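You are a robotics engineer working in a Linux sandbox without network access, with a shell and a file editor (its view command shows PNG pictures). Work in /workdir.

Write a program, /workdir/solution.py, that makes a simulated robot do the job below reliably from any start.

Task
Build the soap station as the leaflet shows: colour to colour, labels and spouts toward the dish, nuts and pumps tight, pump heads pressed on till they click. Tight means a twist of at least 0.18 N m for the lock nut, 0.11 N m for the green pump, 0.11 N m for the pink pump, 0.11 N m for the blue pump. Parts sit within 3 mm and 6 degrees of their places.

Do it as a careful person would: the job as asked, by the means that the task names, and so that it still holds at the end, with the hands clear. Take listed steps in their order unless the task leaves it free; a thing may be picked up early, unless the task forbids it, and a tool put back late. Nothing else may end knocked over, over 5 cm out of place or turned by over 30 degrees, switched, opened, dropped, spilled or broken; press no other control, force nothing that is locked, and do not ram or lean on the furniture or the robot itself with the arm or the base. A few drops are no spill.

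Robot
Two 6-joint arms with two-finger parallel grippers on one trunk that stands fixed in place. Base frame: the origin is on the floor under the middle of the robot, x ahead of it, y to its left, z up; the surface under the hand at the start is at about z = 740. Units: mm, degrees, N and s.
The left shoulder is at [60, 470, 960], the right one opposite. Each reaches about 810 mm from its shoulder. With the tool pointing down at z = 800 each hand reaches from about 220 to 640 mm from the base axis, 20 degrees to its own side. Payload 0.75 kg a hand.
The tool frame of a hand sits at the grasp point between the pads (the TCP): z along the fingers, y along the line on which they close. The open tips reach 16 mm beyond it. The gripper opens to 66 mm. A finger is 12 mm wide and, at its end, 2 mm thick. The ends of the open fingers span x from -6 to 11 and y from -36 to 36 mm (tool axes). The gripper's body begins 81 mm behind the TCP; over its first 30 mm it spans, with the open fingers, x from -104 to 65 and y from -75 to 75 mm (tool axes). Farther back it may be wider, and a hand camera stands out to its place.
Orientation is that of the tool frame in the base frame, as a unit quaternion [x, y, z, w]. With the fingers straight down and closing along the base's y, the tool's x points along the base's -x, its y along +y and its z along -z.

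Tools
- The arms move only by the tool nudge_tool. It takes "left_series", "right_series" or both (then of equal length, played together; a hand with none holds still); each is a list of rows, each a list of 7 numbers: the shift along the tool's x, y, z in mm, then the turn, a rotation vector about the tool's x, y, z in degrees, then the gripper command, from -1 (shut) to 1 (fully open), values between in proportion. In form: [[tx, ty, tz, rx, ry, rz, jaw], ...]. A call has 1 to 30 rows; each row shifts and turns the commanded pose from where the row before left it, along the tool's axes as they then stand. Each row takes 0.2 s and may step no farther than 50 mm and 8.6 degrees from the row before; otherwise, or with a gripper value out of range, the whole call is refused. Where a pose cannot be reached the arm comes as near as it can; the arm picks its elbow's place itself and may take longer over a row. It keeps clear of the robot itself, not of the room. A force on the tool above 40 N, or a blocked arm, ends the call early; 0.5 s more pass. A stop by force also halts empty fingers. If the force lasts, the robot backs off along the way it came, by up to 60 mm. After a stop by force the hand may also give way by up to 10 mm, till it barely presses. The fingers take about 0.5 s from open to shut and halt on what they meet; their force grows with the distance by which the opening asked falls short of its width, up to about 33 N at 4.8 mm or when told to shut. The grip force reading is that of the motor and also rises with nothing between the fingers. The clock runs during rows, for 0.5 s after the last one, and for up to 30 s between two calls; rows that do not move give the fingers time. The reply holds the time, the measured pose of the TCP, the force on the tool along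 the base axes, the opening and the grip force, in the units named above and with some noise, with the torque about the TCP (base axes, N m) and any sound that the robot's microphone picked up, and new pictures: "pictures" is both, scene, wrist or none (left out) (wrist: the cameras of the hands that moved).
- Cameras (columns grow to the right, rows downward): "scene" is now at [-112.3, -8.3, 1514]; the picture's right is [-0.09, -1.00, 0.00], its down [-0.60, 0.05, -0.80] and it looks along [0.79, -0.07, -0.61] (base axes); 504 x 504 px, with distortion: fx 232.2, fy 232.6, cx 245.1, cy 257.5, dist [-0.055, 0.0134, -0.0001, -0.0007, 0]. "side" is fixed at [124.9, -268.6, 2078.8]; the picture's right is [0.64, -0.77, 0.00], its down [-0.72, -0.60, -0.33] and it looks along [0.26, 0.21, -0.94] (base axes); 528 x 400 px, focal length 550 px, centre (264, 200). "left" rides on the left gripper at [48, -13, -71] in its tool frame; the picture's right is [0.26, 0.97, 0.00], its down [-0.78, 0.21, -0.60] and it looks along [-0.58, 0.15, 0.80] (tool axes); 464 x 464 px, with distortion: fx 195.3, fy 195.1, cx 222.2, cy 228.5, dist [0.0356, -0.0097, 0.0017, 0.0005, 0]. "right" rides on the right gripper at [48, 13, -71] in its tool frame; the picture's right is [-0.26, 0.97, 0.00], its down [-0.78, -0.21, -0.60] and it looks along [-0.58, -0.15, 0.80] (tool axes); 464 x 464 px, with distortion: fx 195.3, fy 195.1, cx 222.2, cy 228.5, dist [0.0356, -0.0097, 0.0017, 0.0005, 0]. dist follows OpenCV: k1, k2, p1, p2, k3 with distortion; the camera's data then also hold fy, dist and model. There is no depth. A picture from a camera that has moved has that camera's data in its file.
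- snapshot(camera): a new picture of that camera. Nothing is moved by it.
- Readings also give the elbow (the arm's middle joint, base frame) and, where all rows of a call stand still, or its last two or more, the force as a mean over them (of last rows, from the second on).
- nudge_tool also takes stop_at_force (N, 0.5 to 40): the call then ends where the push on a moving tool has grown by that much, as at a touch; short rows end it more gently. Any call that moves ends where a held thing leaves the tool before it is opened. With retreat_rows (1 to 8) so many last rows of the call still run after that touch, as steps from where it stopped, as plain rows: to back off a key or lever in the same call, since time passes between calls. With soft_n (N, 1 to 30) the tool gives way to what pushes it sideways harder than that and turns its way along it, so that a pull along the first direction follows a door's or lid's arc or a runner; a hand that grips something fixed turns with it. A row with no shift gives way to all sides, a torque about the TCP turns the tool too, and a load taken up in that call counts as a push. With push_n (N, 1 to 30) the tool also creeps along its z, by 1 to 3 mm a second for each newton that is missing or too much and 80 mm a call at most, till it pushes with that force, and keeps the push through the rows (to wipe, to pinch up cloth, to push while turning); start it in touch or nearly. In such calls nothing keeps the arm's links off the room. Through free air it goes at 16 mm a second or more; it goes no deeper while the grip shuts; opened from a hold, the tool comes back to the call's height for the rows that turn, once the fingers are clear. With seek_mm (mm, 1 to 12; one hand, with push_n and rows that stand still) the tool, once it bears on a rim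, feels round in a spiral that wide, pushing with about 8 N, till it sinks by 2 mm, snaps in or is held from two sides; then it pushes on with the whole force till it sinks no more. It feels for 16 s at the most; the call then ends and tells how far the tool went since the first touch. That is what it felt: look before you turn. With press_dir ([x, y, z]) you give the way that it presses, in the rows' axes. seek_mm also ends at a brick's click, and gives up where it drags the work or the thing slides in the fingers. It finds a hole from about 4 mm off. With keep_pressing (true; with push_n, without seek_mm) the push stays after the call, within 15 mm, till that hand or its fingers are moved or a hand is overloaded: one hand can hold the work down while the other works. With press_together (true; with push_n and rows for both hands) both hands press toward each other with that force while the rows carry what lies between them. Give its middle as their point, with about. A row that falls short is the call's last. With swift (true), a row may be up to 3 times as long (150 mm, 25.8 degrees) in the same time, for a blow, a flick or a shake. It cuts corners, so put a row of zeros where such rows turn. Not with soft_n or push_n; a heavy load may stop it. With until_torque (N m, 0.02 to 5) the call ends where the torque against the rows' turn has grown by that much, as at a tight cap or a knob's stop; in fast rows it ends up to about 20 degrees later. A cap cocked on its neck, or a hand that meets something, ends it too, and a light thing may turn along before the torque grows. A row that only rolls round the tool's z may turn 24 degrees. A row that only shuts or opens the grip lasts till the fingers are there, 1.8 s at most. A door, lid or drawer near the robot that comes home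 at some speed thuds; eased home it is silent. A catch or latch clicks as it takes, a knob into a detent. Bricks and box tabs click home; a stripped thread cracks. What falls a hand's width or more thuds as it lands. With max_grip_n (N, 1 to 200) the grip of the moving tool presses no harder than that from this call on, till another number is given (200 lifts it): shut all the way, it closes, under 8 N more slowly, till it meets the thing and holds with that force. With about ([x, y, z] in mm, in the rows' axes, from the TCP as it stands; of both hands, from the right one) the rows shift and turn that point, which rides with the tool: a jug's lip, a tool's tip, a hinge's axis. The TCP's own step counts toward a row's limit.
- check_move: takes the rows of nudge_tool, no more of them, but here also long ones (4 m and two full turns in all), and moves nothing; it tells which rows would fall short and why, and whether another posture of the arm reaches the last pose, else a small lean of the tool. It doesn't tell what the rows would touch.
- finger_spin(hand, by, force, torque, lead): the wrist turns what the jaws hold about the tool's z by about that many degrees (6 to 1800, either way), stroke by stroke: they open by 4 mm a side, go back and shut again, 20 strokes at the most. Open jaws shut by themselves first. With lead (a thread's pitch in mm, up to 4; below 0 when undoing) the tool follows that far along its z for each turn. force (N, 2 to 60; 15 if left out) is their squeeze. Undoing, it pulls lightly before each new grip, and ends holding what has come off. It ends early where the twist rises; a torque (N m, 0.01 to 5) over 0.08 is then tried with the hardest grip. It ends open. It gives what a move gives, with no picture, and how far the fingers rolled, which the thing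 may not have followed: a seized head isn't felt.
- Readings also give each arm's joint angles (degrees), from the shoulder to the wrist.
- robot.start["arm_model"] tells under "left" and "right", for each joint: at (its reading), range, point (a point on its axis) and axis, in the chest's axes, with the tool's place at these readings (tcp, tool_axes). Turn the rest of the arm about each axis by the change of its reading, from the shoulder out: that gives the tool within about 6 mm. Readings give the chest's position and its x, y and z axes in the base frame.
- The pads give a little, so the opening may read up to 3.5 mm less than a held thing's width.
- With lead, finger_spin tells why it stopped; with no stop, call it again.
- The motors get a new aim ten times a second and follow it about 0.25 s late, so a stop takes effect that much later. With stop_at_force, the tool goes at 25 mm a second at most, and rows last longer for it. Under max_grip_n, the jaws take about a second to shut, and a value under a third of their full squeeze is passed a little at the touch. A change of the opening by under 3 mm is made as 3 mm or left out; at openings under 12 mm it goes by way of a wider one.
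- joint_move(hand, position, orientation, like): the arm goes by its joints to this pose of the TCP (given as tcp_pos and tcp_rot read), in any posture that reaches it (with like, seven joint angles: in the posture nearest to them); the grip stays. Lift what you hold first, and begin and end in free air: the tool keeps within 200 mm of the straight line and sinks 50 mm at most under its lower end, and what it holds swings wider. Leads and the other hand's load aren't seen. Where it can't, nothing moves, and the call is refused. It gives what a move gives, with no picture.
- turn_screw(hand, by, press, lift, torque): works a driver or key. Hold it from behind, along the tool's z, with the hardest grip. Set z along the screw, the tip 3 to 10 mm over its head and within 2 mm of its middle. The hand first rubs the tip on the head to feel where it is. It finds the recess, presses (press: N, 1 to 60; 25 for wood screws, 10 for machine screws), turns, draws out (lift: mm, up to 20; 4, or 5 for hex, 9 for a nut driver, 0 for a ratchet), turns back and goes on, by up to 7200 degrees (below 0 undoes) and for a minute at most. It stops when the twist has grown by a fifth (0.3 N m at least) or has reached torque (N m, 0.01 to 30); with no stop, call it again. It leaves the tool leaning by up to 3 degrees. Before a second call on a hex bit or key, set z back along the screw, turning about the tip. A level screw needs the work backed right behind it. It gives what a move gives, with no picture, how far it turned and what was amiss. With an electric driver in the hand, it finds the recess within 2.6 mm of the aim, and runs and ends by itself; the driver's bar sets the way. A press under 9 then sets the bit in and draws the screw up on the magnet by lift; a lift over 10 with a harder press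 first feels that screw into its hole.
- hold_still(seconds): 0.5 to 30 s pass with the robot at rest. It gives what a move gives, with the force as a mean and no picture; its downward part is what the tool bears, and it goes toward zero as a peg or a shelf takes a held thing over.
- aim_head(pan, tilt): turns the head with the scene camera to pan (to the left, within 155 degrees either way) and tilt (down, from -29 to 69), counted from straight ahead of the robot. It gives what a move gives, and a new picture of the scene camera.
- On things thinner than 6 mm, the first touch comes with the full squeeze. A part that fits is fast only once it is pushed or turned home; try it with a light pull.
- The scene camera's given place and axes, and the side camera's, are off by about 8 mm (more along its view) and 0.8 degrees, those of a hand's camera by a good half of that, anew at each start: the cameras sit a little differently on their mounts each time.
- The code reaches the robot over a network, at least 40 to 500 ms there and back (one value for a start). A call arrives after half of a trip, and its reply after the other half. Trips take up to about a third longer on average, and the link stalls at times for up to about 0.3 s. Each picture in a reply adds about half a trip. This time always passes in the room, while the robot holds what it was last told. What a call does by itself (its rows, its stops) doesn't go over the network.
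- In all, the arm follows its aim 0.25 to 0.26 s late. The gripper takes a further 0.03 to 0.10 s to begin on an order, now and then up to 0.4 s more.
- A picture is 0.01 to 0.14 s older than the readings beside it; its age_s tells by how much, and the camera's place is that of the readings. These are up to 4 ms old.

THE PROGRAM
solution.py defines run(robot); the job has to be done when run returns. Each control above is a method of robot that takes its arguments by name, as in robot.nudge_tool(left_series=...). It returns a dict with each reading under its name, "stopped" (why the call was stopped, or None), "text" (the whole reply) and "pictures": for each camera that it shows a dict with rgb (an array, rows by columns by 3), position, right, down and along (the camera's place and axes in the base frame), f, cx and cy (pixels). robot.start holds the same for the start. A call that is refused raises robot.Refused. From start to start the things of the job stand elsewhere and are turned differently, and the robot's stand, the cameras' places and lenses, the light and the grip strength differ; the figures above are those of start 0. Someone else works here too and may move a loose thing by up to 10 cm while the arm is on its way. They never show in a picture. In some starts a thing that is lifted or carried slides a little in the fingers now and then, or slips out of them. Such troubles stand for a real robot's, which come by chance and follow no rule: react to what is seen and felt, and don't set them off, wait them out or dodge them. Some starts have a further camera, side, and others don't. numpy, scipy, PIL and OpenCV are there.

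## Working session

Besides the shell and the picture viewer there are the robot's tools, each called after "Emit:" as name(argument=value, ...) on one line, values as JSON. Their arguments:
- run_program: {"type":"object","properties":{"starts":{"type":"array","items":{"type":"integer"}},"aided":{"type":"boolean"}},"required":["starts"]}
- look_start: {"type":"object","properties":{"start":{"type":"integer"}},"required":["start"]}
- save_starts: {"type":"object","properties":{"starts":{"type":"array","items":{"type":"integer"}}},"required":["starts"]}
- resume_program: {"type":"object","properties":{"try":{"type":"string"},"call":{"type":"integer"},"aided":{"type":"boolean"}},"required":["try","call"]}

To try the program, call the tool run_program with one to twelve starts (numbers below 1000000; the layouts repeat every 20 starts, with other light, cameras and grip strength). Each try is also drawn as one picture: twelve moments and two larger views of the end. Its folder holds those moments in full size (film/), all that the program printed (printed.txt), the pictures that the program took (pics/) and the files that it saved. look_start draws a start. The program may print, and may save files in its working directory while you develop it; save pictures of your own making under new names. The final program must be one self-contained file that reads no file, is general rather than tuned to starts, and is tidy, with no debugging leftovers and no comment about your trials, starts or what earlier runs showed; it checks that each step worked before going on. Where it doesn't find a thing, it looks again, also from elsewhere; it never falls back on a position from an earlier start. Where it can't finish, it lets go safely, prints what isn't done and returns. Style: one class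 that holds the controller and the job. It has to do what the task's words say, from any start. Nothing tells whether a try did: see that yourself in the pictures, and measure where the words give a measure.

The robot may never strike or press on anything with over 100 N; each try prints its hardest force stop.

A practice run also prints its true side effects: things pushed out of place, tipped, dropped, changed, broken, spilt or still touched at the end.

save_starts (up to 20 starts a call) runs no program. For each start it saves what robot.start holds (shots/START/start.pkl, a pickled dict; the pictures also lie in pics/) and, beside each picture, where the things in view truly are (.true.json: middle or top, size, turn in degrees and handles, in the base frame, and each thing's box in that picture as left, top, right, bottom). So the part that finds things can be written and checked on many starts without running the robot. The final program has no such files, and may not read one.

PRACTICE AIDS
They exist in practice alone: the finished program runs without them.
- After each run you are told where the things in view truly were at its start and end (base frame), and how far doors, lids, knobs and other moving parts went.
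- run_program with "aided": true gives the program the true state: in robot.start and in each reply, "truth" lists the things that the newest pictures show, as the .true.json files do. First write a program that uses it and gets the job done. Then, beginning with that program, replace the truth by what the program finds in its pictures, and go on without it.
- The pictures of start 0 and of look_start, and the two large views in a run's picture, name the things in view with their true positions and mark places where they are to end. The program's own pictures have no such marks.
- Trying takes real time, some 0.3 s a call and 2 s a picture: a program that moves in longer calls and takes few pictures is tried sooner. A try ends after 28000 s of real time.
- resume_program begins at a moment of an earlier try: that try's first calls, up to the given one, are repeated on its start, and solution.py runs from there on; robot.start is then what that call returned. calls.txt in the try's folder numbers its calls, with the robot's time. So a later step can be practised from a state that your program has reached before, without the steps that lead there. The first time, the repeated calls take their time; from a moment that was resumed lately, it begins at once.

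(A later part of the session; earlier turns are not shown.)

```bash
cd /workdir && cat src/f_handle.py src/g_fasten.py
```

```text
    # ------------------------------------------------------------ choosing a grip

    def awkwardness(self, arm, tools, lift):
        """For an array of tool poses: how hard it is to be there and lift mm higher."""
        usable, cost = (np.abs(tools[..., 2, 1]) < 0.6) & (tools[..., 2, 2] < -0.6), np.full(tools.shape[:-2], np.inf)
        tools = tools[usable]
        cost[usable] = np.maximum(*(effort(self.joints_for(arm, shift(z=z) @ tools)) for z in (0, lift)))
        cost[usable] += 2.1 * (1 + tools[:, 2, 2]) + 3 * tools[:, 2, 1] ** 2
        return cost

    def hindrance(self, arm, tool, width, points):
        """How much other things are in the way of hand and arm at a tool pose."""
        touches = self.clearance(arm, self.joints_for(arm, tool), points, width + 4, limit=1) < -0.5
        return np.inf if touches else crowding(tool, width, points, -1.5)

    @staticmethod
    def headroom(thing):
        """How high over its seat a thing is brought before it goes in."""
        return thing.kind.entry + 20 - thing.model.corners[:, 2].min()

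    def plan(self, thing, start, goals, arms, choice=None):
        """The best arm, grip and goal for taking a thing from the start pose (None: the hand) to one of the goals."""
        kind, points, known = thing.kind, self.obstacles(thing), {}
        choice = choice or kind.grips
        poses, own = np.array([grip.pose for grip in choice]), np.array([grip.cost for grip in choice])
        costs = np.array([own + (0 if start is None else self.awkwardness(arm, start @ poses, kind.lift))
                          + self.awkwardness(arm, np.array(goals)[:, None] @ poses, self.headroom(thing)) for arm in arms])
        best = Record(cost=np.inf)
        for index in np.argsort(costs, None):
            a, s, g = np.unravel_index(index, costs.shape)
            cost = costs[a, s, g]
            if cost >= best.cost:
                break
            for tool in (pose @ poses[g] for pose in (start, goals[s]) if pose is not None):
                key = a, (tool.round(2) + 0.0).tobytes()
                if key not in known and cost < best.cost:
                    known[key] = self.hindrance(arms[a], tool, choice[g].width, points)
                cost += known.get(key, 0)
            if cost < best.cost:
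                best = Record(cost=cost, arm=arms[a], grip=choice[g], goal=goals[s])
        return best

    # ------------------------------------------------------------ taking and putting

    def miss(self, arm, goal):
        """How far the fingertips, or the foot of what they hold, lie to the side of where they would at goal."""
        points = np.array([(0, -20, TIP), (0, 20, TIP)])
        if arm.held:
            corners = arm.held.model.corners
            points = place(arm.held.pose, corners[corners[:, 2] < corners[:, 2].min() + 1])
        return norm((place(self.pose_of(arm), points) - place(goal, points))[:, :2], axis=1).max()

    def trim(self, arm, goal, point):
        """The joint angles that take out a small error at a point of the tool with the wrist alone."""
        tool = self.pose_of(arm)
        there = shift(*-place(tool, point))
        motion = adjoint(there @ arm.base) @ jacobian(ORIGIN, arm.q + arm.offset)
        error = untwist(there @ goal @ inv(there @ tool))
        rows = np.diag([1, 1, 0, 0.3, 0.3, 1])
        return arm.q + np.r_[0, 0, 0, np.linalg.lstsq(rows @ motion[:, 3:], rows @ error, rcond=None)[0]]

    def steer(self, arm, goal, watch, point=TIP * Z, tolerance=0.6, tries=4):
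        """Brings the tool to goal(), which follows the estimate, looking at the watched things after each move."""
        for _ in range(tries):
            error = untwist(inv(self.pose_of(arm) @ shift(*point)) @ goal() @ shift(*point))
            if norm(error[:3]) > 2.5 or norm(error[3:]) > 1.5:
                self.slide(arm, goal(), 15)
            view = self.follow(arm, [self.trim(arm, goal(), point)], look=True)
            fits = self.watch(view, *watch)
            if self.miss(arm, goal()) < tolerance:
                break
        return fits

    def lower(self, arm, depth, pace=6.0, push=None):
        """Goes straight down, and tells how far it fell short."""
        goal = shift(z=-depth) @ self.pose_of(arm)
        self.slide(arm, goal, pace, push=None if push is None else -push * Z)
        return self.pose_of(arm)[2, 3] - goal[2, 3]

    def grasp(self, arm, thing, grip):
        """Grips a thing where it is, and tells its pose in the hand."""
        def above(height):
            return withdrawn(self.pose_of(thing) @ grip.pose, height)

        def height():
            return self.pose_of(arm)[2, 3] - above(0)[2, 3]

        tip, points = place(above(0), TIP * Z), self.obstacles()
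        clear = np.clip(points[norm((points - tip)[:, :2], axis=1) < 45, 2].max() - tip[2] + 8, 20, 90)
        arm.jaw = float(min((grip.width + 20) / 33 - 1, 1))
        view = self.travel(arm, above(clear + 25), look=True)
        if not self.see(view, thing, thing.least).good:
            raise Trouble(f'the {thing.name} is not where it was')
        if not self.steer(arm, lambda: above(clear), [thing], tolerance=1.5)[0].good:
            raise Trouble(f'the {thing.name} has moved')
        spare = gap_to(self.obstacles(thing), hand_at(above(0), grip.width), 14)
        self.set_jaws(arm, grip.width + np.clip(1.3 * spare, 7, 18))
        self.steer(arm, lambda: above(0), [thing], tolerance=1.0, tries=2)
        if abs(height()) > 1:
            self.lower(arm, height())
        self.set_jaws(arm, 0)
        note('gripped', thing.name, arm.width, 'of', grip.width, untwist(inv(self.pose_of(arm)) @ above(0)))
        if not -4.5 < arm.width - grip.width < 2:
            raise Trouble(f'the {thing.name} is not in the fingers')
        slip = untwist(inv(self.pose_of(arm)) @ above(0)) * (1, 0, 1, 0, 1, 0)
        return twist(slip) @ inv(grip.pose)

    def take(self, arm, thing, grip):
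        held, thing.origin = self.grasp(arm, thing, grip), self.pose_of(thing)
        self.assume(thing, arm, held, (0.5, 0.3, 0.4, 0.6, 0.8, 1.2), grip.pose)
        self.loosen(arm.slot[:6], 0.05)
        arm.held, arm.span = thing, arm.width
        self.see(self.lift(arm), thing)

    def lift(self, arm):
        """Raises the held thing from its place, first drawing it out from under whatever lies over it."""
        thing, tool = arm.held, self.pose_of(arm)
        points, load = self.obstacles(thing), (thing.model, thing.pose)

        def room(aside):
            way = [aside * share + 8 * Z for share in (0.3, 0.6, 1)] + [aside + z * Z for z in range(25, 100, 15)]
            gaps = [self.clearance(arm, self.joints_for(arm, shift(*move) @ tool), points, arm.width, load, 8) for move in way]
            return min(gaps) + np.mean(gaps) - norm(aside) / 100

        if self.pose_of(thing)[2, 2] < 0.7:
            aside = max([ORIGIN] + [heading(yaw) * far for far in (35, 70) for yaw in range(0, 360, 30)], key=room)
            note('lift', aside, room(aside))
            self.slide(arm, shift(z=10) @ tool, 6)
            tool = shift(*aside) @ tool
            self.slide(arm, shift(z=10) @ tool, 10)
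        return self.slide(arm, shift(z=thing.kind.lift) @ tool, 12, look=True)

    def release(self, arm, parent, pose, sigmas):
        """Opens the fingers and draws the hand up, clear of the thing."""
        thing = arm.held
        self.assume(thing, parent, pose, sigmas)
        arm.held = None
        self.set_jaws(arm, arm.width + 12)
        return self.slide(arm, shift(z=40) @ self.pose_of(arm), 12, look=True)

    def sink(self, arm, goal, point, depth):
        """One step down that may meet something, the wrist first taking out the sideways error."""
        trimmed = self.trim(arm, goal, point)
        below = self.tool_at(arm, trimmed)
        below[2, 3] = self.pose_of(arm)[2, 3] - depth
        self.follow(arm, [trimmed, *self.line(arm, self.tool_at(arm, trimmed), below, 3)], push=ORIGIN)

    def seek(self, arm):
        """Lets the hand feel round for the opening."""
        down = [float(v) for v in inv(self.pose_of(arm))[:3, :3] @ -Z]
        self.play(arm, [arm.aim], may_stop=True, push_n=5, seek_mm=4, press_dir=down)
        arm.aim = arm.q
        self.relax(arm)

    def insert(self, arm, above, watch):
        """Sets the held thing into its opening; above(height) is the tool's pose with it that high over its seat.

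        Where it catches, it is drawn back a little and tried again somewhat to the side.
        """
        thing, kind = arm.held, arm.held.kind
        foot, hover, inside = thing.pose[:3, 3], kind.entry + 5, max(kind.entry - 9, (kind.entry + 3 * kind.rest) / 4)

        def offset():
            return place(self.pose_of(arm), foot) - place(above(0), foot)

        for attempt in range(4 if kind.seeks else 8):
            aside, stalls = shift(*heading(137 * attempt) * 0.8 * np.sqrt(attempt % 5)), 0
            self.steer(arm, lambda: aside @ above(hover), [*watch, thing], foot, tries=3)
            note('hover', self.off_seat(thing))
            while stalls < 3 and offset()[2] > inside:
                before = offset()[2]
                self.sink(arm, aside @ above(before), foot, 3.5)
                stalls += before - offset()[2] < 1.2
                note('sunk', self.off_seat(thing))
            for sought in range(kind.seeks + 1):
                before, leeway = offset()[2], 1.5 * (sought > 0) * (not kind.rest)
                if sought:
                    self.seek(arm)
                    note('sought', self.off_seat(thing))
                if offset()[2] <= max(inside + 1, kind.home) + leeway:
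                    self.slide(arm, shift(*offset()[:2]) @ above(min(kind.rest, offset()[2])), 5, push=-2 * Z)
                    note('down', self.off_seat(thing))
                if offset()[2] <= kind.home + leeway:
                    return
                if sought and before - offset()[2] < 1:
                    break
            level = offset()[2]
            hover, inside = min(level if attempt % 3 < 2 else np.inf, kind.entry) + 5, min(inside, max(level - 4, kind.home))
            self.slide(arm, above(hover + 3), 6)
        raise Trouble(f'the {thing.name} does not go in')
    # ------------------------------------------------------------ screwing and pressing

    def accesses(self, points, action):
        """The ways in which the fingertips may come down on each of these points, tilted away from a shoulder."""
        most, usual = (6, 3) if action == 'screw' else (30, 15)
        for arm, tilt in itertools.product(self.arms, np.linspace(0, most, 5)):
            outward = np.tile(np.eye(4), (len(points), 1, 1))
            outward[:, :3, :3] = Rotation.from_rotvec(np.outer(bearing((points - arm.shoulder).T) * RAD, Z)).as_matrix()
            outward[:, :3, 3] = points
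            tools = outward @ pointing(ORIGIN, 0, tilt) @ shift(z=-TIP)
            yield Record(arm=arm, tilt=tilt, tools=tools, cost=self.awkwardness(arm, tools, 10) + (tilt / usual) ** 2)

    def access(self, point, action):
        """The best arm for working down on a point, and its tool's pose, told from that point."""
        way = min(self.accesses(point[None], action), key=lambda way: way.cost[0])
        if way.cost[0] == np.inf:
            raise Trouble('no arm reaches that far')
        self.make_room(way.arm)
        return way.arm, shift(*-point) @ way.tools[0]

    def roll(self, arm, angle, step=24.0, look=False, **options):
        """Turns the last joint alone; tells the torque that it then bears, and whether it was stopped."""
        count, aim = int(abs(angle) / step) + 1, arm.aim + angle * np.eye(6)[5]
        view = self.nudge(arm, [[0, 0, 0, 0, 0, float(angle / count), arm.jaw]] * count, look, **options)
        torque = -np.dot(self.reply[arm.name + '_ft_torque'], self.tcp(self.reply, arm.name)[:3, 2])
        stopped, arm.aim = self.reply['stopped'], arm.q if self.reply['stopped'] else aim
        if stopped:
            view = self.play(arm, [np.r_[aim[:5], arm.q[5]]], look)
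        note('roll', arm.q[5].round(1), 'torque %.3f' % torque, arm.width)
        return Record(torque=torque * np.sign(angle), stopped=stopped, view=view)

    def screw(self, thing):
        """Runs a nut or pump down its thread by strokes of the wrist, and tightens it."""
        stand, kind = self.things['stand'], thing.kind
        arm, tool = self.access(place(self.pose_of(stand), (*thing.seat[:2, 3], BAR_TOP)), 'screw')
        width, watch, frictions = kind.grips[0].width, [stand, self.things['bar'], thing], [0.11]
        push, met = 0, thing.turned > 0.8 * kind.travel

        def goal(height=0.0):
            axis = place(self.pose_of(stand), (*thing.pose[:2, 3], BAR_TOP + 12))
            pose = shift(*axis + height * Z) @ tool @ shift(z=8.5 - 0.25 * angle_between(tool[:3, 2], -Z))
            return pose @ turn(Z, -STROKE / 2 - self.joints_for(arm, pose)[5]) @ shift(x=-1)

        arm.jaw = (width + 13) / 33 - 1
        self.watch(self.travel(arm, goal(55), look=True), *watch)
        self.steer(arm, lambda: goal(32), watch, tolerance=1.5)
        for stroke in range(14):
            self.steer(arm, goal, watch, 8 * Z, tolerance=1.0, tries=3)
            self.level(arm, goal()[2, 3])
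            self.set_jaws(arm, 0)
            note('stroke', stroke, arm.name, 'left', self.off_seat(thing)[:3], untwist(inv(goal()) @ self.pose_of(arm)), arm.width)
            if abs(arm.width - width + 1) > 3:
                raise Trouble(f'the {thing.name} is not in the fingers')
            load = max(push, 2 * (thing.turned < 200))
            if load:
                self.lower(arm, 1, 3, load)
            yaw = yaw_of(self.pose_of(stand))
            if met:
                self.tighten(arm, thing, np.mean(frictions))
            if thing.twist < 0.5 * kind.twist and arm.width > 15:
                met = self.run_down(arm, thing, np.mean(frictions))
                if met:
                    self.tighten(arm, thing, np.mean(frictions))
            if load:
                self.relax(arm)
            self.set_jaws(arm, width + 13)
            self.loosen(thing.slot, (0, 0, 1.5, 0, 0, 0))
            thing.pose[2, 3] = thing.seat[2, 3] + kind.rest * max(1 - thing.turned / kind.travel, 0) * (thing.twist < 0.5 * kind.twist)
            if self.tight(thing):
                self.watch(self.slide(arm, shift(z=40) @ self.pose_of(arm), 12, look=True), *watch)
                return
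            back = self.roll(arm, -STROKE / 2 - arm.q[5], look=True)
            frictions.append(back.torque)
            self.watch(back.view, stand)
            if abs(wrap(yaw_of(self.pose_of(stand)) - yaw)) > 4:
                push = min(push + 5, 10)
        raise Trouble(f'the {thing.name} does not get tight')

    def run_down(self, arm, thing, friction):
        """One stroke, slow and watched where the thread may end; tells whether it met resistance."""
        stand = self.things['stand']
        yaw = yaw_of(self.pose_of(stand))
        while arm.q[5] < STROKE / 2 - 30:
            free, left, before = 0.8 * thing.kind.travel - thing.turned, STROKE / 2 - arm.q[5], arm.q[5]
            if free > 60:
                turned = self.roll(arm, min(free, left), 24, until_torque=0.07)
            else:
                turned = self.roll(arm, min(75, left), 10, look=True, until_torque=0.07)
                if not self.see(turned.view, stand).good or abs(wrap(yaw_of(self.pose_of(stand)) - yaw)) > 4:
                    turned.stopped = True
            thing.turned += arm.q[5] - before
            if turned.stopped or turned.torque > friction + 0.12:
                return True
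        return False

    def tighten(self, arm, thing, friction):
        """Turns on by small steps while the twist rises, until it has clearly passed the one asked for."""
        twists = []
        while len(twists) < 12 and thing.twist <= thing.kind.twist + 0.04 and arm.q[5] < JOINT_HIGH[5] and arm.width > 15:
            twists.append(self.roll(arm, 2.5).torque - friction)
            surely = max(sum(twists[-count:]) / count - 2 * TORQUE_NOISE / np.sqrt(count) for count in (1, 2, 3))
            thing.twist = max(thing.twist, surely if surely > 0.06 else 0)
            if len(twists) >= 5 and surely < 0.02:
                break
        note('twist', thing.name, thing.twist)

    @staticmethod
    def tight(thing):
        return thing.twist > thing.kind.twist + 0.02

    def level(self, arm, height):
        """Brings the tool to within a little of a height."""
        for _ in range(3):
            excess = self.pose_of(arm)[2, 3] - height
            if -1.5 < excess < 2.5:
                break
            self.lower(arm, excess - 0.5)

    def bear_down(self, arm, thing, clicks):
        """Pushes down ever harder until more than so many clicks have been heard."""
        aim = arm.aim
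        for force in range(4, 33, 4):
            if self.clicks > clicks or self.reply['stopped']:
                break
            self.play(arm, [aim + self.strain(arm, arm.q, -share * Z) for share in (force - 2, force)], may_stop=True)
            note('press', force, place(inv(self.pose_of(self.things['stand'])), place(self.pose_of(arm), TIP * Z)), self.reply[arm.name + '_force'])
        self.relax(arm)
        thing.clicked = self.clicks > clicks

    def press(self, thing, again):
        """Presses a head onto its pump with the shut fingers, until it clicks or, if pressed again, is found to be home."""
        stand = self.things['stand']
        watch = stand, self.things['bar'], thing

        def top():
            return place(self.pose_of(thing), thing.model.corners[:, 2].max() * Z)

        arm, tool = self.access(top(), 'press')
        arm.jaw = -1.0
        self.watch(self.travel(arm, shift(*top() + 30 * Z) @ tool, look=True), *watch)
        self.steer(arm, lambda: shift(*top() + 5 * Z) @ tool, watch, tolerance=1.0)
        clicks = self.clicks
        self.lower(arm, place(self.pose_of(arm), TIP * Z)[2] - top()[2], 3, 2)
        self.bear_down(arm, thing, clicks)
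        rise = place(self.pose_of(arm), TIP * Z)[2] - place(self.pose_of(stand) @ thing.seat, thing.model.corners)[:, 2].max()
        thing.clicked |= again and rise < 0.5 * thing.kind.rest
        if thing.clicked:
            thing.pose[2, 3] = thing.seat[2, 3]
        self.watch(self.slide(arm, shift(z=30) @ self.pose_of(arm), 8, look=True), *watch)
        if not thing.clicked:
            raise Trouble(f'the {thing.name} does not click')
```

```bash
cd /workdir && cat src/g_stand.py src/g_survey.py
```

```text
    # ------------------------------------------------------------ bringing the stand within reach

    def on_stand(self):
        return [thing for thing in self.things.values() if thing.parent is self.things['stand']]

    def free_for_stand(self, poses, gap):
        """Which of these poses leave the stand on the table between the trays, and gap mm from everything."""
        stand = self.things['stand']
        points = np.unique((self.obstacles(stand, *self.on_stand())[:, :2] / 4).round(), axis=0) * 4
        free = []
        for pose in poses:
            near = points[(np.abs(points - pose[:2, 3]) < 150).all(1)]
            outside = np.abs((near - pose[:2, 3]) @ pose[:2, :2]) - STAND_HALF
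            free.append((outside.max(1) > gap).all() and pose[0, 3] - np.abs(pose[0, :2]) @ STAND_HALF > self.front)
        return np.array(free)

    def stand_places(self):
        low, high = sorted(tray.pose[1, 3] for tray in self.trays)
        poses = np.array([upright(self.front + depth + np.abs(heading(yaw)[:2]) @ STAND_HALF, y, TABLE, yaw)
                          for yaw in range(0, 360, 15) for depth in (10, 28, 50, 75, 105, 140) for y in np.arange(low + 180, high - 180, 9)])
        return poses[self.free_for_stand(poses, 9)]

    def foresee(self, step):
        """For each grip: how hard it will be for each arm to take a step's thing, and how crowded its seat will be."""
        thing, stand = self.things[step.name], self.things['stand']
        steps = list(itertools.takewhile(lambda other: other is not step, itertools.chain(*self.panels)))
        built = np.vstack([stand.model.skin] + [place(other.seat, model_of(other.name).skin) for other in steps if other.action == 'put'])
        others = self.obstacles(thing, stand, *(self.things[other.name] for other in steps))
        tools = self.pose_of(thing) @ np.array([grip.pose for grip in thing.kind.grips])
        taking = np.array([[grip.cost for grip in thing.kind.grips] + self.awkwardness(arm, tools, thing.kind.lift) for arm in self.arms])
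        others = others[norm(others - self.pose_of(thing)[:3, 3], axis=1) < 250]
        for g in np.flatnonzero(taking.min(0) < 7):
            taking[:, g] += crowding(tools[g], thing.kind.grips[g].width, others)
        seats = [step.seat @ turn(Z, yaw) for yaw in ((0, 180) if thing.model.period == 180 else (0,))]
        putting = [(g, seat @ grip.pose, crowding(seat @ grip.pose, grip.width, built))
                   for g, grip in enumerate(thing.kind.grips) for seat in seats if abs(grip.tilt) <= 50]
        return Record(tools=tools, taking=taking, putting=[way for way in putting if way[2] < np.inf])

    def reach_costs(self, step, poses):
        """How hard a step is with the stand at each of these poses, its posts and bottles in the way of the hand."""
        if step.action != 'put':
            return np.min([way.cost for way in self.accesses((poses @ step.seat)[:, :3, 3], step.action)], 0)
        thing, step.outlook = self.things[step.name], step.outlook or self.foresee(step)
        tilts = np.array([grip.tilt for grip in thing.kind.grips])
        row = np.array([(x, ROW, z, 1) for x in np.linspace(*POSTS, 5) for z in (60, 90, 119)])
        row, costs = (poses @ row.T)[:, :3].transpose(0, 2, 1).reshape(-1, 3), np.full(len(poses), np.inf)
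        for arm, reach in zip(self.arms, step.outlook.taking):
            taking = np.tile(reach[:, None], len(poses))
            for g in np.flatnonzero(reach < 7):
                gap = distances(PALM.planes, place(inv(step.outlook.tools[g]), row)).reshape(len(poses), -1).min(1)
                taking[g] += np.where(gap < 8, np.inf, 2 * (gap < 14))
            if thing.model.period == 0:
                taking = np.array([taking[tilts == tilt].min(0) for tilt in tilts])
            if thing.model.size < 70:
                taking = np.minimum(taking, DETOUR)
            for g, tool, crowded in step.outlook.putting:
                if taking[g].min() <= DETOUR:
                    costs = np.minimum(costs, taking[g] + crowded + self.awkwardness(arm, poses @ tool, self.headroom(thing)))
        return costs

    def best_place(self, steps):
        """Where the stand should be for the first of these steps; None: here.

        It is to be moved seldom and early, and to be turned little once the bottles are in.
        """
        poses = np.array([self.pose_of(self.things['stand']), *self.places])
        extra = 0.3 * (poses[:, 0, 3] - np.abs(poses[:, 0, :2]) @ STAND_HALF < self.front + 20)
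        extra[1:] += np.where(self.free_for_stand(self.places, 6), 0.05, np.inf)
        yaws = bearing(poses[:, :2, 0].T)
        turns, total, moves = np.abs(wrap(yaws[:, None] - yaws)), np.zeros(len(poses)), np.zeros((len(poses), 1))
        light = [step for panel in self.panels[:2] for step in panel] + self.panels[2][:1]
        for later, step in enumerate(reversed(steps)):
            if step.costs is None:
                step.outlook = None
                step.costs = self.reach_costs(step, self.places)
            costs = np.r_[self.reach_costs(step, poses[:1]), step.costs]
            for pose in step.stuck:
                costs[norm((poses - pose)[:, :2] @ (120, 0, 0, 1), axis=1) < 35] = np.inf
            total = np.minimum(costs, 1000) + extra + (moves + total).min(1)
            moves = (6 + turns / 100 if any(step is other for other in light) else 10 + turns / 8) - 0.05 * later
            np.fill_diagonal(moves, 0)
        best = (moves[0] + total).argmin()
        return poses[best] if best else None

    def stand_routes(self, start, goal):
        """The clearest ways for the stand, each as an array of poses, that turn it where there is room for it."""
        middle, turning = np.mean([tray.pose[1, 3] for tray in self.trays]), wrap(yaw_of(goal) - yaw_of(start))
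        bends = [[(self.front + depth, middle + aside, share) for share in (0, 1)] for depth in (110, 138, 165) for aside in (0, -15, 15)]
        routes = []
        for bend, angle in itertools.product([[], *bends], [turning, turning - 360 * np.sign(turning)][:1 + (abs(turning) > 140)]):
            stops = np.array([(*start[:2, 3], 0), *bend, (*goal[:2, 3], 1)]) * (1, 1, angle) + (0, 0, yaw_of(start))
            ways = [np.linspace(a, b, int(norm((b - a) / (6, 6, 3))) + 2)[1:] for a, b in zip(stops, stops[1:])]
            routes.append(np.array([upright(x, y, TABLE, yaw) for x, y, yaw in np.vstack(ways)]))
        blocked = [np.sum(~self.free_for_stand(route, 4)) for route in routes]
        return [route for route, count in zip(routes, blocked) if count == min(blocked)]

    def plan_shift(self, goal):
        """The best arm, grip and way for dragging the stand toward a pose, as far as the arm can follow well bent."""
        stand, options = self.things['stand'], []
        start, points, others = self.pose_of(stand), self.obstacles(), self.obstacles(stand, *self.on_stand())
        bottles = [thing for thing in self.on_stand() if thing.kind is KINDS['bottle']]
        choice = STAND_GRIPS + [grip for bottle in bottles for grip in grips(43.7, 74, LENGTHWISE, bottle.pose[:2, 3], cost=1.5)]
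        routes = self.stand_routes(start, goal)

        def strains(arm, tools):
            return self.awkwardness(arm, tools, 10) + (np.maximum(66 - self.joints_for(arm, tools)[:, 2], 0) / 7) ** 2

        for arm, grip in itertools.product(self.arms, choice):
            first = strains(arm, np.array([start @ grip.pose]))[0]
            if first < 9:
                first += self.hindrance(arm, start @ grip.pose, grip.width, points)
            for route in routes if first < 10 else ():
                costs = np.maximum.accumulate(strains(arm, route @ grip.pose))
                count = np.sum(costs < max(6, first + 0.5))
                if count:
                    cost = grip.cost + max(first, costs[count - 1]) + 0.03 * count + 0.3 * (len(route) - count) + 4 * (count < len(route))
                    options.append(Record(cost=cost, arm=arm, grip=grip, route=route[:count]))
        for way in sorted(options, key=lambda way: way.cost):
            postures = self.joints_for(way.arm, way.route[::-5] @ way.grip.pose)
            if all(self.clearance(way.arm, q, others, way.grip.width + 8, limit=4) >= 4 for q in postures):
                return way
        raise Trouble('the stand cannot be moved')

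    def haul(self, arm, hold, poses, friction):
        """Slides the gripped stand through these poses, pulling against its friction (N); tells how far it then lags."""
        def feet():
            return place(self.pose_of(arm) @ inv(hold), STAND_FEET)

        loads, track = [], [feet(), *(place(pose, STAND_FEET) for pose in poses)]
        for pose, before, after in zip(poses, track, track[1:]):
            ways = unit((after - before) * (1, 1, 0))
            forces = (friction * ways - 1.5 * Z) / 4
            loads.append((forces.sum(0), np.cross(after - (pose @ hold)[:3, 3], friction / 4 * ways).sum(0)))
        self.follow(arm, self.joints_for(arm, poses @ hold), loads=loads, may_stop=True)
        note('hauled', round(friction, 1), untwist(inv(poses[-1]) @ self.pose_of(arm) @ inv(hold)), arm.q[2].round(), arm.width, self.reply[arm.name + '_force'])
        return ((track[-1] - feet()) * ways).sum(1).mean()

    def shift_stand(self, goal):
        """Drags the stand toward a pose, as far as one grip allows."""
        stand, way = self.things['stand'], self.plan_shift(goal)
        arm, friction = way.arm, 3.5
        note('drag', arm.name, way.grip.tilt, way.grip.width, way.grip.pose[:2, 3], len(way.route), untwist(self.pose_of(stand)), untwist(way.route[-1]), untwist(goal))
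        self.make_room(arm)
        hold = inv(self.grasp(arm, stand, way.grip))
        for poses in np.array_split(way.route, len(way.route) // 8 + 1) + [way.route[-1:]] * 3:
            if apart(self.pose_of(arm) @ inv(hold), way.route[-1]) < 5:
                break
            friction = np.clip(friction + 0.1 * self.haul(arm, hold, poses, friction), 1, 8)
            if self.reply['stopped'] or arm.width < way.grip.width - 5:
                break
        end = self.pose_of(arm) @ inv(hold)
        self.assume(stand, None, upright(*end[:2, 3], TABLE, yaw_of(end)), (4, 4, 0.3, 0.1, 0.1, 3))
        self.relax(arm)
        self.set_jaws(arm, arm.width + 12 * (arm.width > 5))
        self.see(self.rise(arm, 70, look=True), stand)
        self.inspect(stand)
        note('dragged', untwist(self.pose_of(stand)))
    # ------------------------------------------------------------ looking round

    def look_round(self, arm, target, count, distances=(250, 330)):
        """Yields pictures of a point, taken from well-spread places and with the wrist in many postures."""
        points, postures, marks = self.obstacles(arm.held), [], []
        for _ in range(600):
            yaw, tilt, lean = bearing(target - arm.shoulder) + self.rng.uniform(-160, 160), *self.rng.uniform((-25, -22), (35, 22))
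            tool = self.viewpoint(arm, target, self.rng.uniform(*distances), yaw, tilt, lean)
            q = self.joints_for(arm, tool)
            if effort(q) < 2.5 and self.clearance(arm, q, points, 66, None, 25) >= 25:
                postures.append(q)
                marks.append(np.r_[place(tool, arm.mount[:3, 3]) / 60, q[3:] / (40, 40, 120)])
            if len(postures) >= 12 * count:
                break
        chosen, gaps = [], -np.array([effort(q) for q in postures])
        while len(chosen) < min(count, len(postures)):
            chosen.append(gaps.argmax())
            gaps = norm(np.array(marks)[:, None] - np.array(marks)[chosen], axis=2).min(1)
        arm.jaw = arm.jaw if arm.held else 1.0
        for q in sorted((postures[k] for k in chosen), key=lambda q: -q[5] * np.sign(arm.q[5])):
            yield self.travel(arm, self.tool_at(arm, q), look=True)

    def nearest_arm(self, point):
        arm = min(self.arms, key=lambda arm: norm(point - arm.shoulder))
        self.make_room(arm)
        return arm

    def posed(self, views):
        """The hands' pictures, each with its camera's pose as it is now estimated."""
        for view in views:
            view.pose = self.tool_at(view.arm, view.q) @ view.arm.mount
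        return views

    def floor_at(self, point):
        inside = any((np.abs(place(inv(tray.pose), point)[:2]) < (130, 110)).all() for tray in self.trays)
        return TRAY_FLOOR if inside else TABLE

    def locate(self, name, views, centre, radius, cell=2, tries=4, raised=0):
        """The best fit of a thing to these pictures, within radius of centre and lying so much above the floor."""
        model, kind, fits = model_of(name), kind_of(name), []
        floor = (TRAY_FLOOR if kind else TABLE) + raised
        others = self.bodies(self.things.get(name), *(arm.held for arm in self.arms))
        solids = [body for body in others if kind and all(body[0] is not tray.model for tray in self.trays)]

        def vacant(pose):
            return gap_to(np.vstack([place(pose, model.skin[::3]), place(pose, model.centre)]), solids, 0) > -4

        def attempt(seed, rest):
            fit = fit_views(views, model, seed, (1.5 * cell, 1.5 * cell, 2, 0.5, 0.5, 4), others)
            rise = fit.pose[2, 3] - rest[2, 3] - floor
            if vacant(fit.pose):
                fits.append(Record(**vars(fit), rest=rest, score=fit.share * min(fit.count * cell / 120, 1) - 0.004 * abs(rise)))

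        for rest in kind.poses if kind else [np.eye(4)]:
            seeds = likely_poses(views, model, shift(z=floor) @ rest, centre, radius, cell)
            for seed in itertools.islice(filter(vacant, seeds), tries):
                attempt(seed, rest)
        if not fits:
            return Record(share=0.0, count=0)
        best = max(fits, key=lambda fit: fit.score)
        for along in (-9, -4.5, 4.5, 9) if model.size > 60 else ():
            attempt(best.pose @ shift(along), best.rest)
        best = max(fits, key=lambda fit: fit.score)
        note('locate', name, 'share %.2f n %d' % (best.share, best.count), untwist(best.pose), raised)
        leaning = fit_freely(views, model, best.pose, others) if kind else best
        if leaning.share > best.share + 0.07 and vacant(leaning.pose):
            best = leaning
        if raised or best is leaning and kind:
            return Record(pose=best.pose, share=best.share, count=best.count, sigmas=(2, 2, 2, 2, 2, 2))
        flat = upright(*best.pose[:2, 3], self.floor_at(best.pose[:3, 3]) if kind else TABLE, yaw_of(best.pose @ inv(best.rest)))
        return Record(pose=flat @ best.rest, share=best.share, count=best.count, sigmas=(2.5, 2.5, 0.5, 0.3, 0.3, 2))

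    def search(self, name, centre, views=()):
        """Finds a thing in these pictures, else in new ones, taken round centre and then ever farther from it."""
        kind, stand = kind_of(name), self.things['stand'].pose[:3, 3]
        cell, least = (2, kind.plain) if kind else (3, 0.55)
        spots = [centre] * (1 + bool(views)) + [centre + 190 * heading(angle) for angle in (90, -90, 180, 0, 135, -135, 45, -45)]
        for spot in spots:
            spot = np.r_[spot[:2], TABLE + 25]
            views = self.posed(views or list(self.look_round(self.nearest_arm(spot), spot, 5, (270, 330))))
            fits = [self.locate(name, views, spot, 170, cell)] if views else []
            if fits and kind and name in self.things and fits[0].share < least + 0.15 and norm(spot - stand) < 220:
                fits += [self.locate(name, views, stand, 130, raised=raised) for raised in STAND_LEVELS]
            fit = max((fit for fit in fits if fit.count > 60), key=lambda fit: fit.share, default=None)
            if fit and fit.share > least:
                thing = self.add_thing(name, fit.pose, fit.sigmas)
                if name.endswith('bottle'):
                    self.find_label(thing, views)
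                return thing
            views = ()
        raise Trouble(f'the {name} is not to be found')

    def labels(self, bottle, views):
        """For each of a bottle's four faces, how much speaks for its bearing the label."""
        hue, pose = HUE[bottle.name.split()[0]], self.pose_of(bottle)
        return np.array([label_evidence(self.posed(views), pose @ turn(Z, yaw), hue, self.bodies(bottle)) for yaw in range(0, 360, 90)])

    def find_label(self, bottle, views):
        """Turns the estimate of a bottle so that its front is the face with the label."""
        evidence, centre = self.labels(bottle, views), place(self.pose_of(bottle), bottle.model.centre)
        for _ in range(3):
            if np.diff(np.sort(evidence))[-1] < 0.6:
                evidence += self.labels(bottle, list(self.look_round(self.nearest_arm(centre), centre, 3)))
        note('label', bottle.name, evidence)
        self.assume(bottle, bottle.parent, bottle.pose @ turn(Z, 90 * evidence.argmax()), (2, 2, 1, 0.5, 0.5, 2))

    def inspect(self, thing):
        """Makes sure of where a thing is, and searches for it if it is not where it was."""
        centre, views, seen = place(self.pose_of(thing), thing.model.centre), [], 0
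        for view in self.look_round(self.nearest_arm(centre), centre, 5, (220, 300)):
            views.append(view)
            fit = self.see(view, thing, 0.5 if thing.kind else 0.6)
            seen += fit.good
            if seen >= 2 and 2 * seen > len(views):
                return
        self.search(thing.name, centre, views)

    def find_stand(self):
        """Finds the stand, the colours of its pockets and the leaflet with the head's camera."""
        hues = np.array([HUE[colour][:3] for colour in COLOURS])
        for pan, tilt in ((0, 50), (15, 42), (-15, 42), (0, 58), (35, 50), (-35, 50)):
            self.read(self.robot.aim_head(pan=pan, tilt=tilt))
            view = make_view(self.reply['pictures']['scene'])
            stand = self.locate('stand', [view], (480, 8 * pan), 400, 4, 12)
            if stand.share < 0.55:
                continue
            spots = place(inv(view.pose) @ stand.pose, [(x, ROW, 25) for x in POCKETS])
            tints = lookup(blurred(view, 1.0), pixels(view, spots)[None])[0] @ hues.T
            order = max(itertools.permutations(range(3)), key=lambda order: tints[range(3), order].sum())
            leaflet = self.locate('leaflet', [view], stand.pose[:2, 3] + (250, 0), 200, 8)
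            if tints[range(3), order].min() > 0.4 and leaflet.share > 0.35:
                self.pockets = {COLOURS[k]: x for k, x in zip(order, POCKETS)}
                self.add_thing('leaflet', leaflet.pose @ shift(x=-25), np.zeros(6))
                return self.add_thing('stand', stand.pose, (12, 12, 0.3, 0.1, 0.1, 1.5))
        raise Trouble('the stand is not to be found')

    def calibrate(self, arm):
        """Measures an arm's errors in pictures of the stand and of its fingers, and returns the pictures."""
        for _ in range(3):
            stand, views, seen = self.things['stand'], [], 0
            for view in self.look_round(arm, place(stand.pose, 22 * Z), 6, (265, 330)):
                seen += self.see(view, stand, 0.65, ()).good
                views.append(view)
            if seen >= 4:
                break
            self.park(arm)
            self.find_stand()
        for view in views[:4]:
            self.see_fingers(view)
        for view in views:
            self.cover(view)
        return views

    def survey(self):
        """Measures the arms' errors, and finds the stand, the trays and the parts."""
        for arm in self.arms:
            self.park(arm)
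        stand, sides = self.find_stand(), []
        for arm in self.arms:
            self.make_room(arm)
            views = self.calibrate(arm)
            spot = stand.pose[:3, 3] + (0, 275 * arm.side, 22)
            for view in self.look_round(arm, spot, 5, (265, 330)):
                self.see(view, stand, 0.65, ())
                views.append(view)
            sides.append(Record(spot=spot, views=views, near=views[-5:]))
        self.find_parts(sides)

    def find_parts(self, sides):
        everything = self.posed([view for side in sides for view in side.views])
        leaflet = self.things['leaflet']
        fit = self.locate('leaflet', everything[::2], leaflet.pose[:2, 3], 70, 4)
        if fit.share > 0.5:
            leaflet.pose = fit.pose
        sides.sort(key=lambda side: -self.locate('bottle tray', side.near, side.spot, 120, 3).share)
        contents = [f'{colour} {part}' for part in ('bottle', 'head', 'pump') for colour in COLOURS], ['bar', 'dish', 'grid', 'nut 1', 'nut 2']
        for side, name, parts in zip(sides, ('bottle tray', 'parts tray'), contents):
            self.trays.append(self.search(name, side.spot, side.near))
            for part in parts:
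                self.search(part, self.trays[-1].pose[:3, 3], side.near)
        for colour in COLOURS:
            self.find_label(self.things[colour + ' bottle'], sides[0].views)
        if self.things['bar'].pose[2, 3] > TRAY_FLOOR + 8:
            self.add_thing('supports', self.things['bar'].pose, np.zeros(6))
        self.unexplored, self.front = 0, self.find_front(everything)

    def find_front(self, views):
        """How far ahead the table begins: at the plainest straight line that runs past the trays' near sides."""
        x, y = np.mean([tray.pose[:2, 3] for tray in self.trays], 0)
        xs, strength = x - np.arange(150.0, 200), np.zeros(50)
        spots = np.array([(ahead, y + aside, TABLE) for ahead in xs for aside in range(-250, 250, 5)])
        for view in views:
            seen = place(inv(view.pose), spots)
            clear = in_sight(view, seen, []).reshape(len(xs), -1).all(0)
            colours = lookup(view.rgb, pixels(view, seen).reshape(len(xs), -1, 2))[:, clear]
            strength += norm(np.gradient(colours.sum(1), axis=0), axis=1)
        return xs[strength.argmax()]
```

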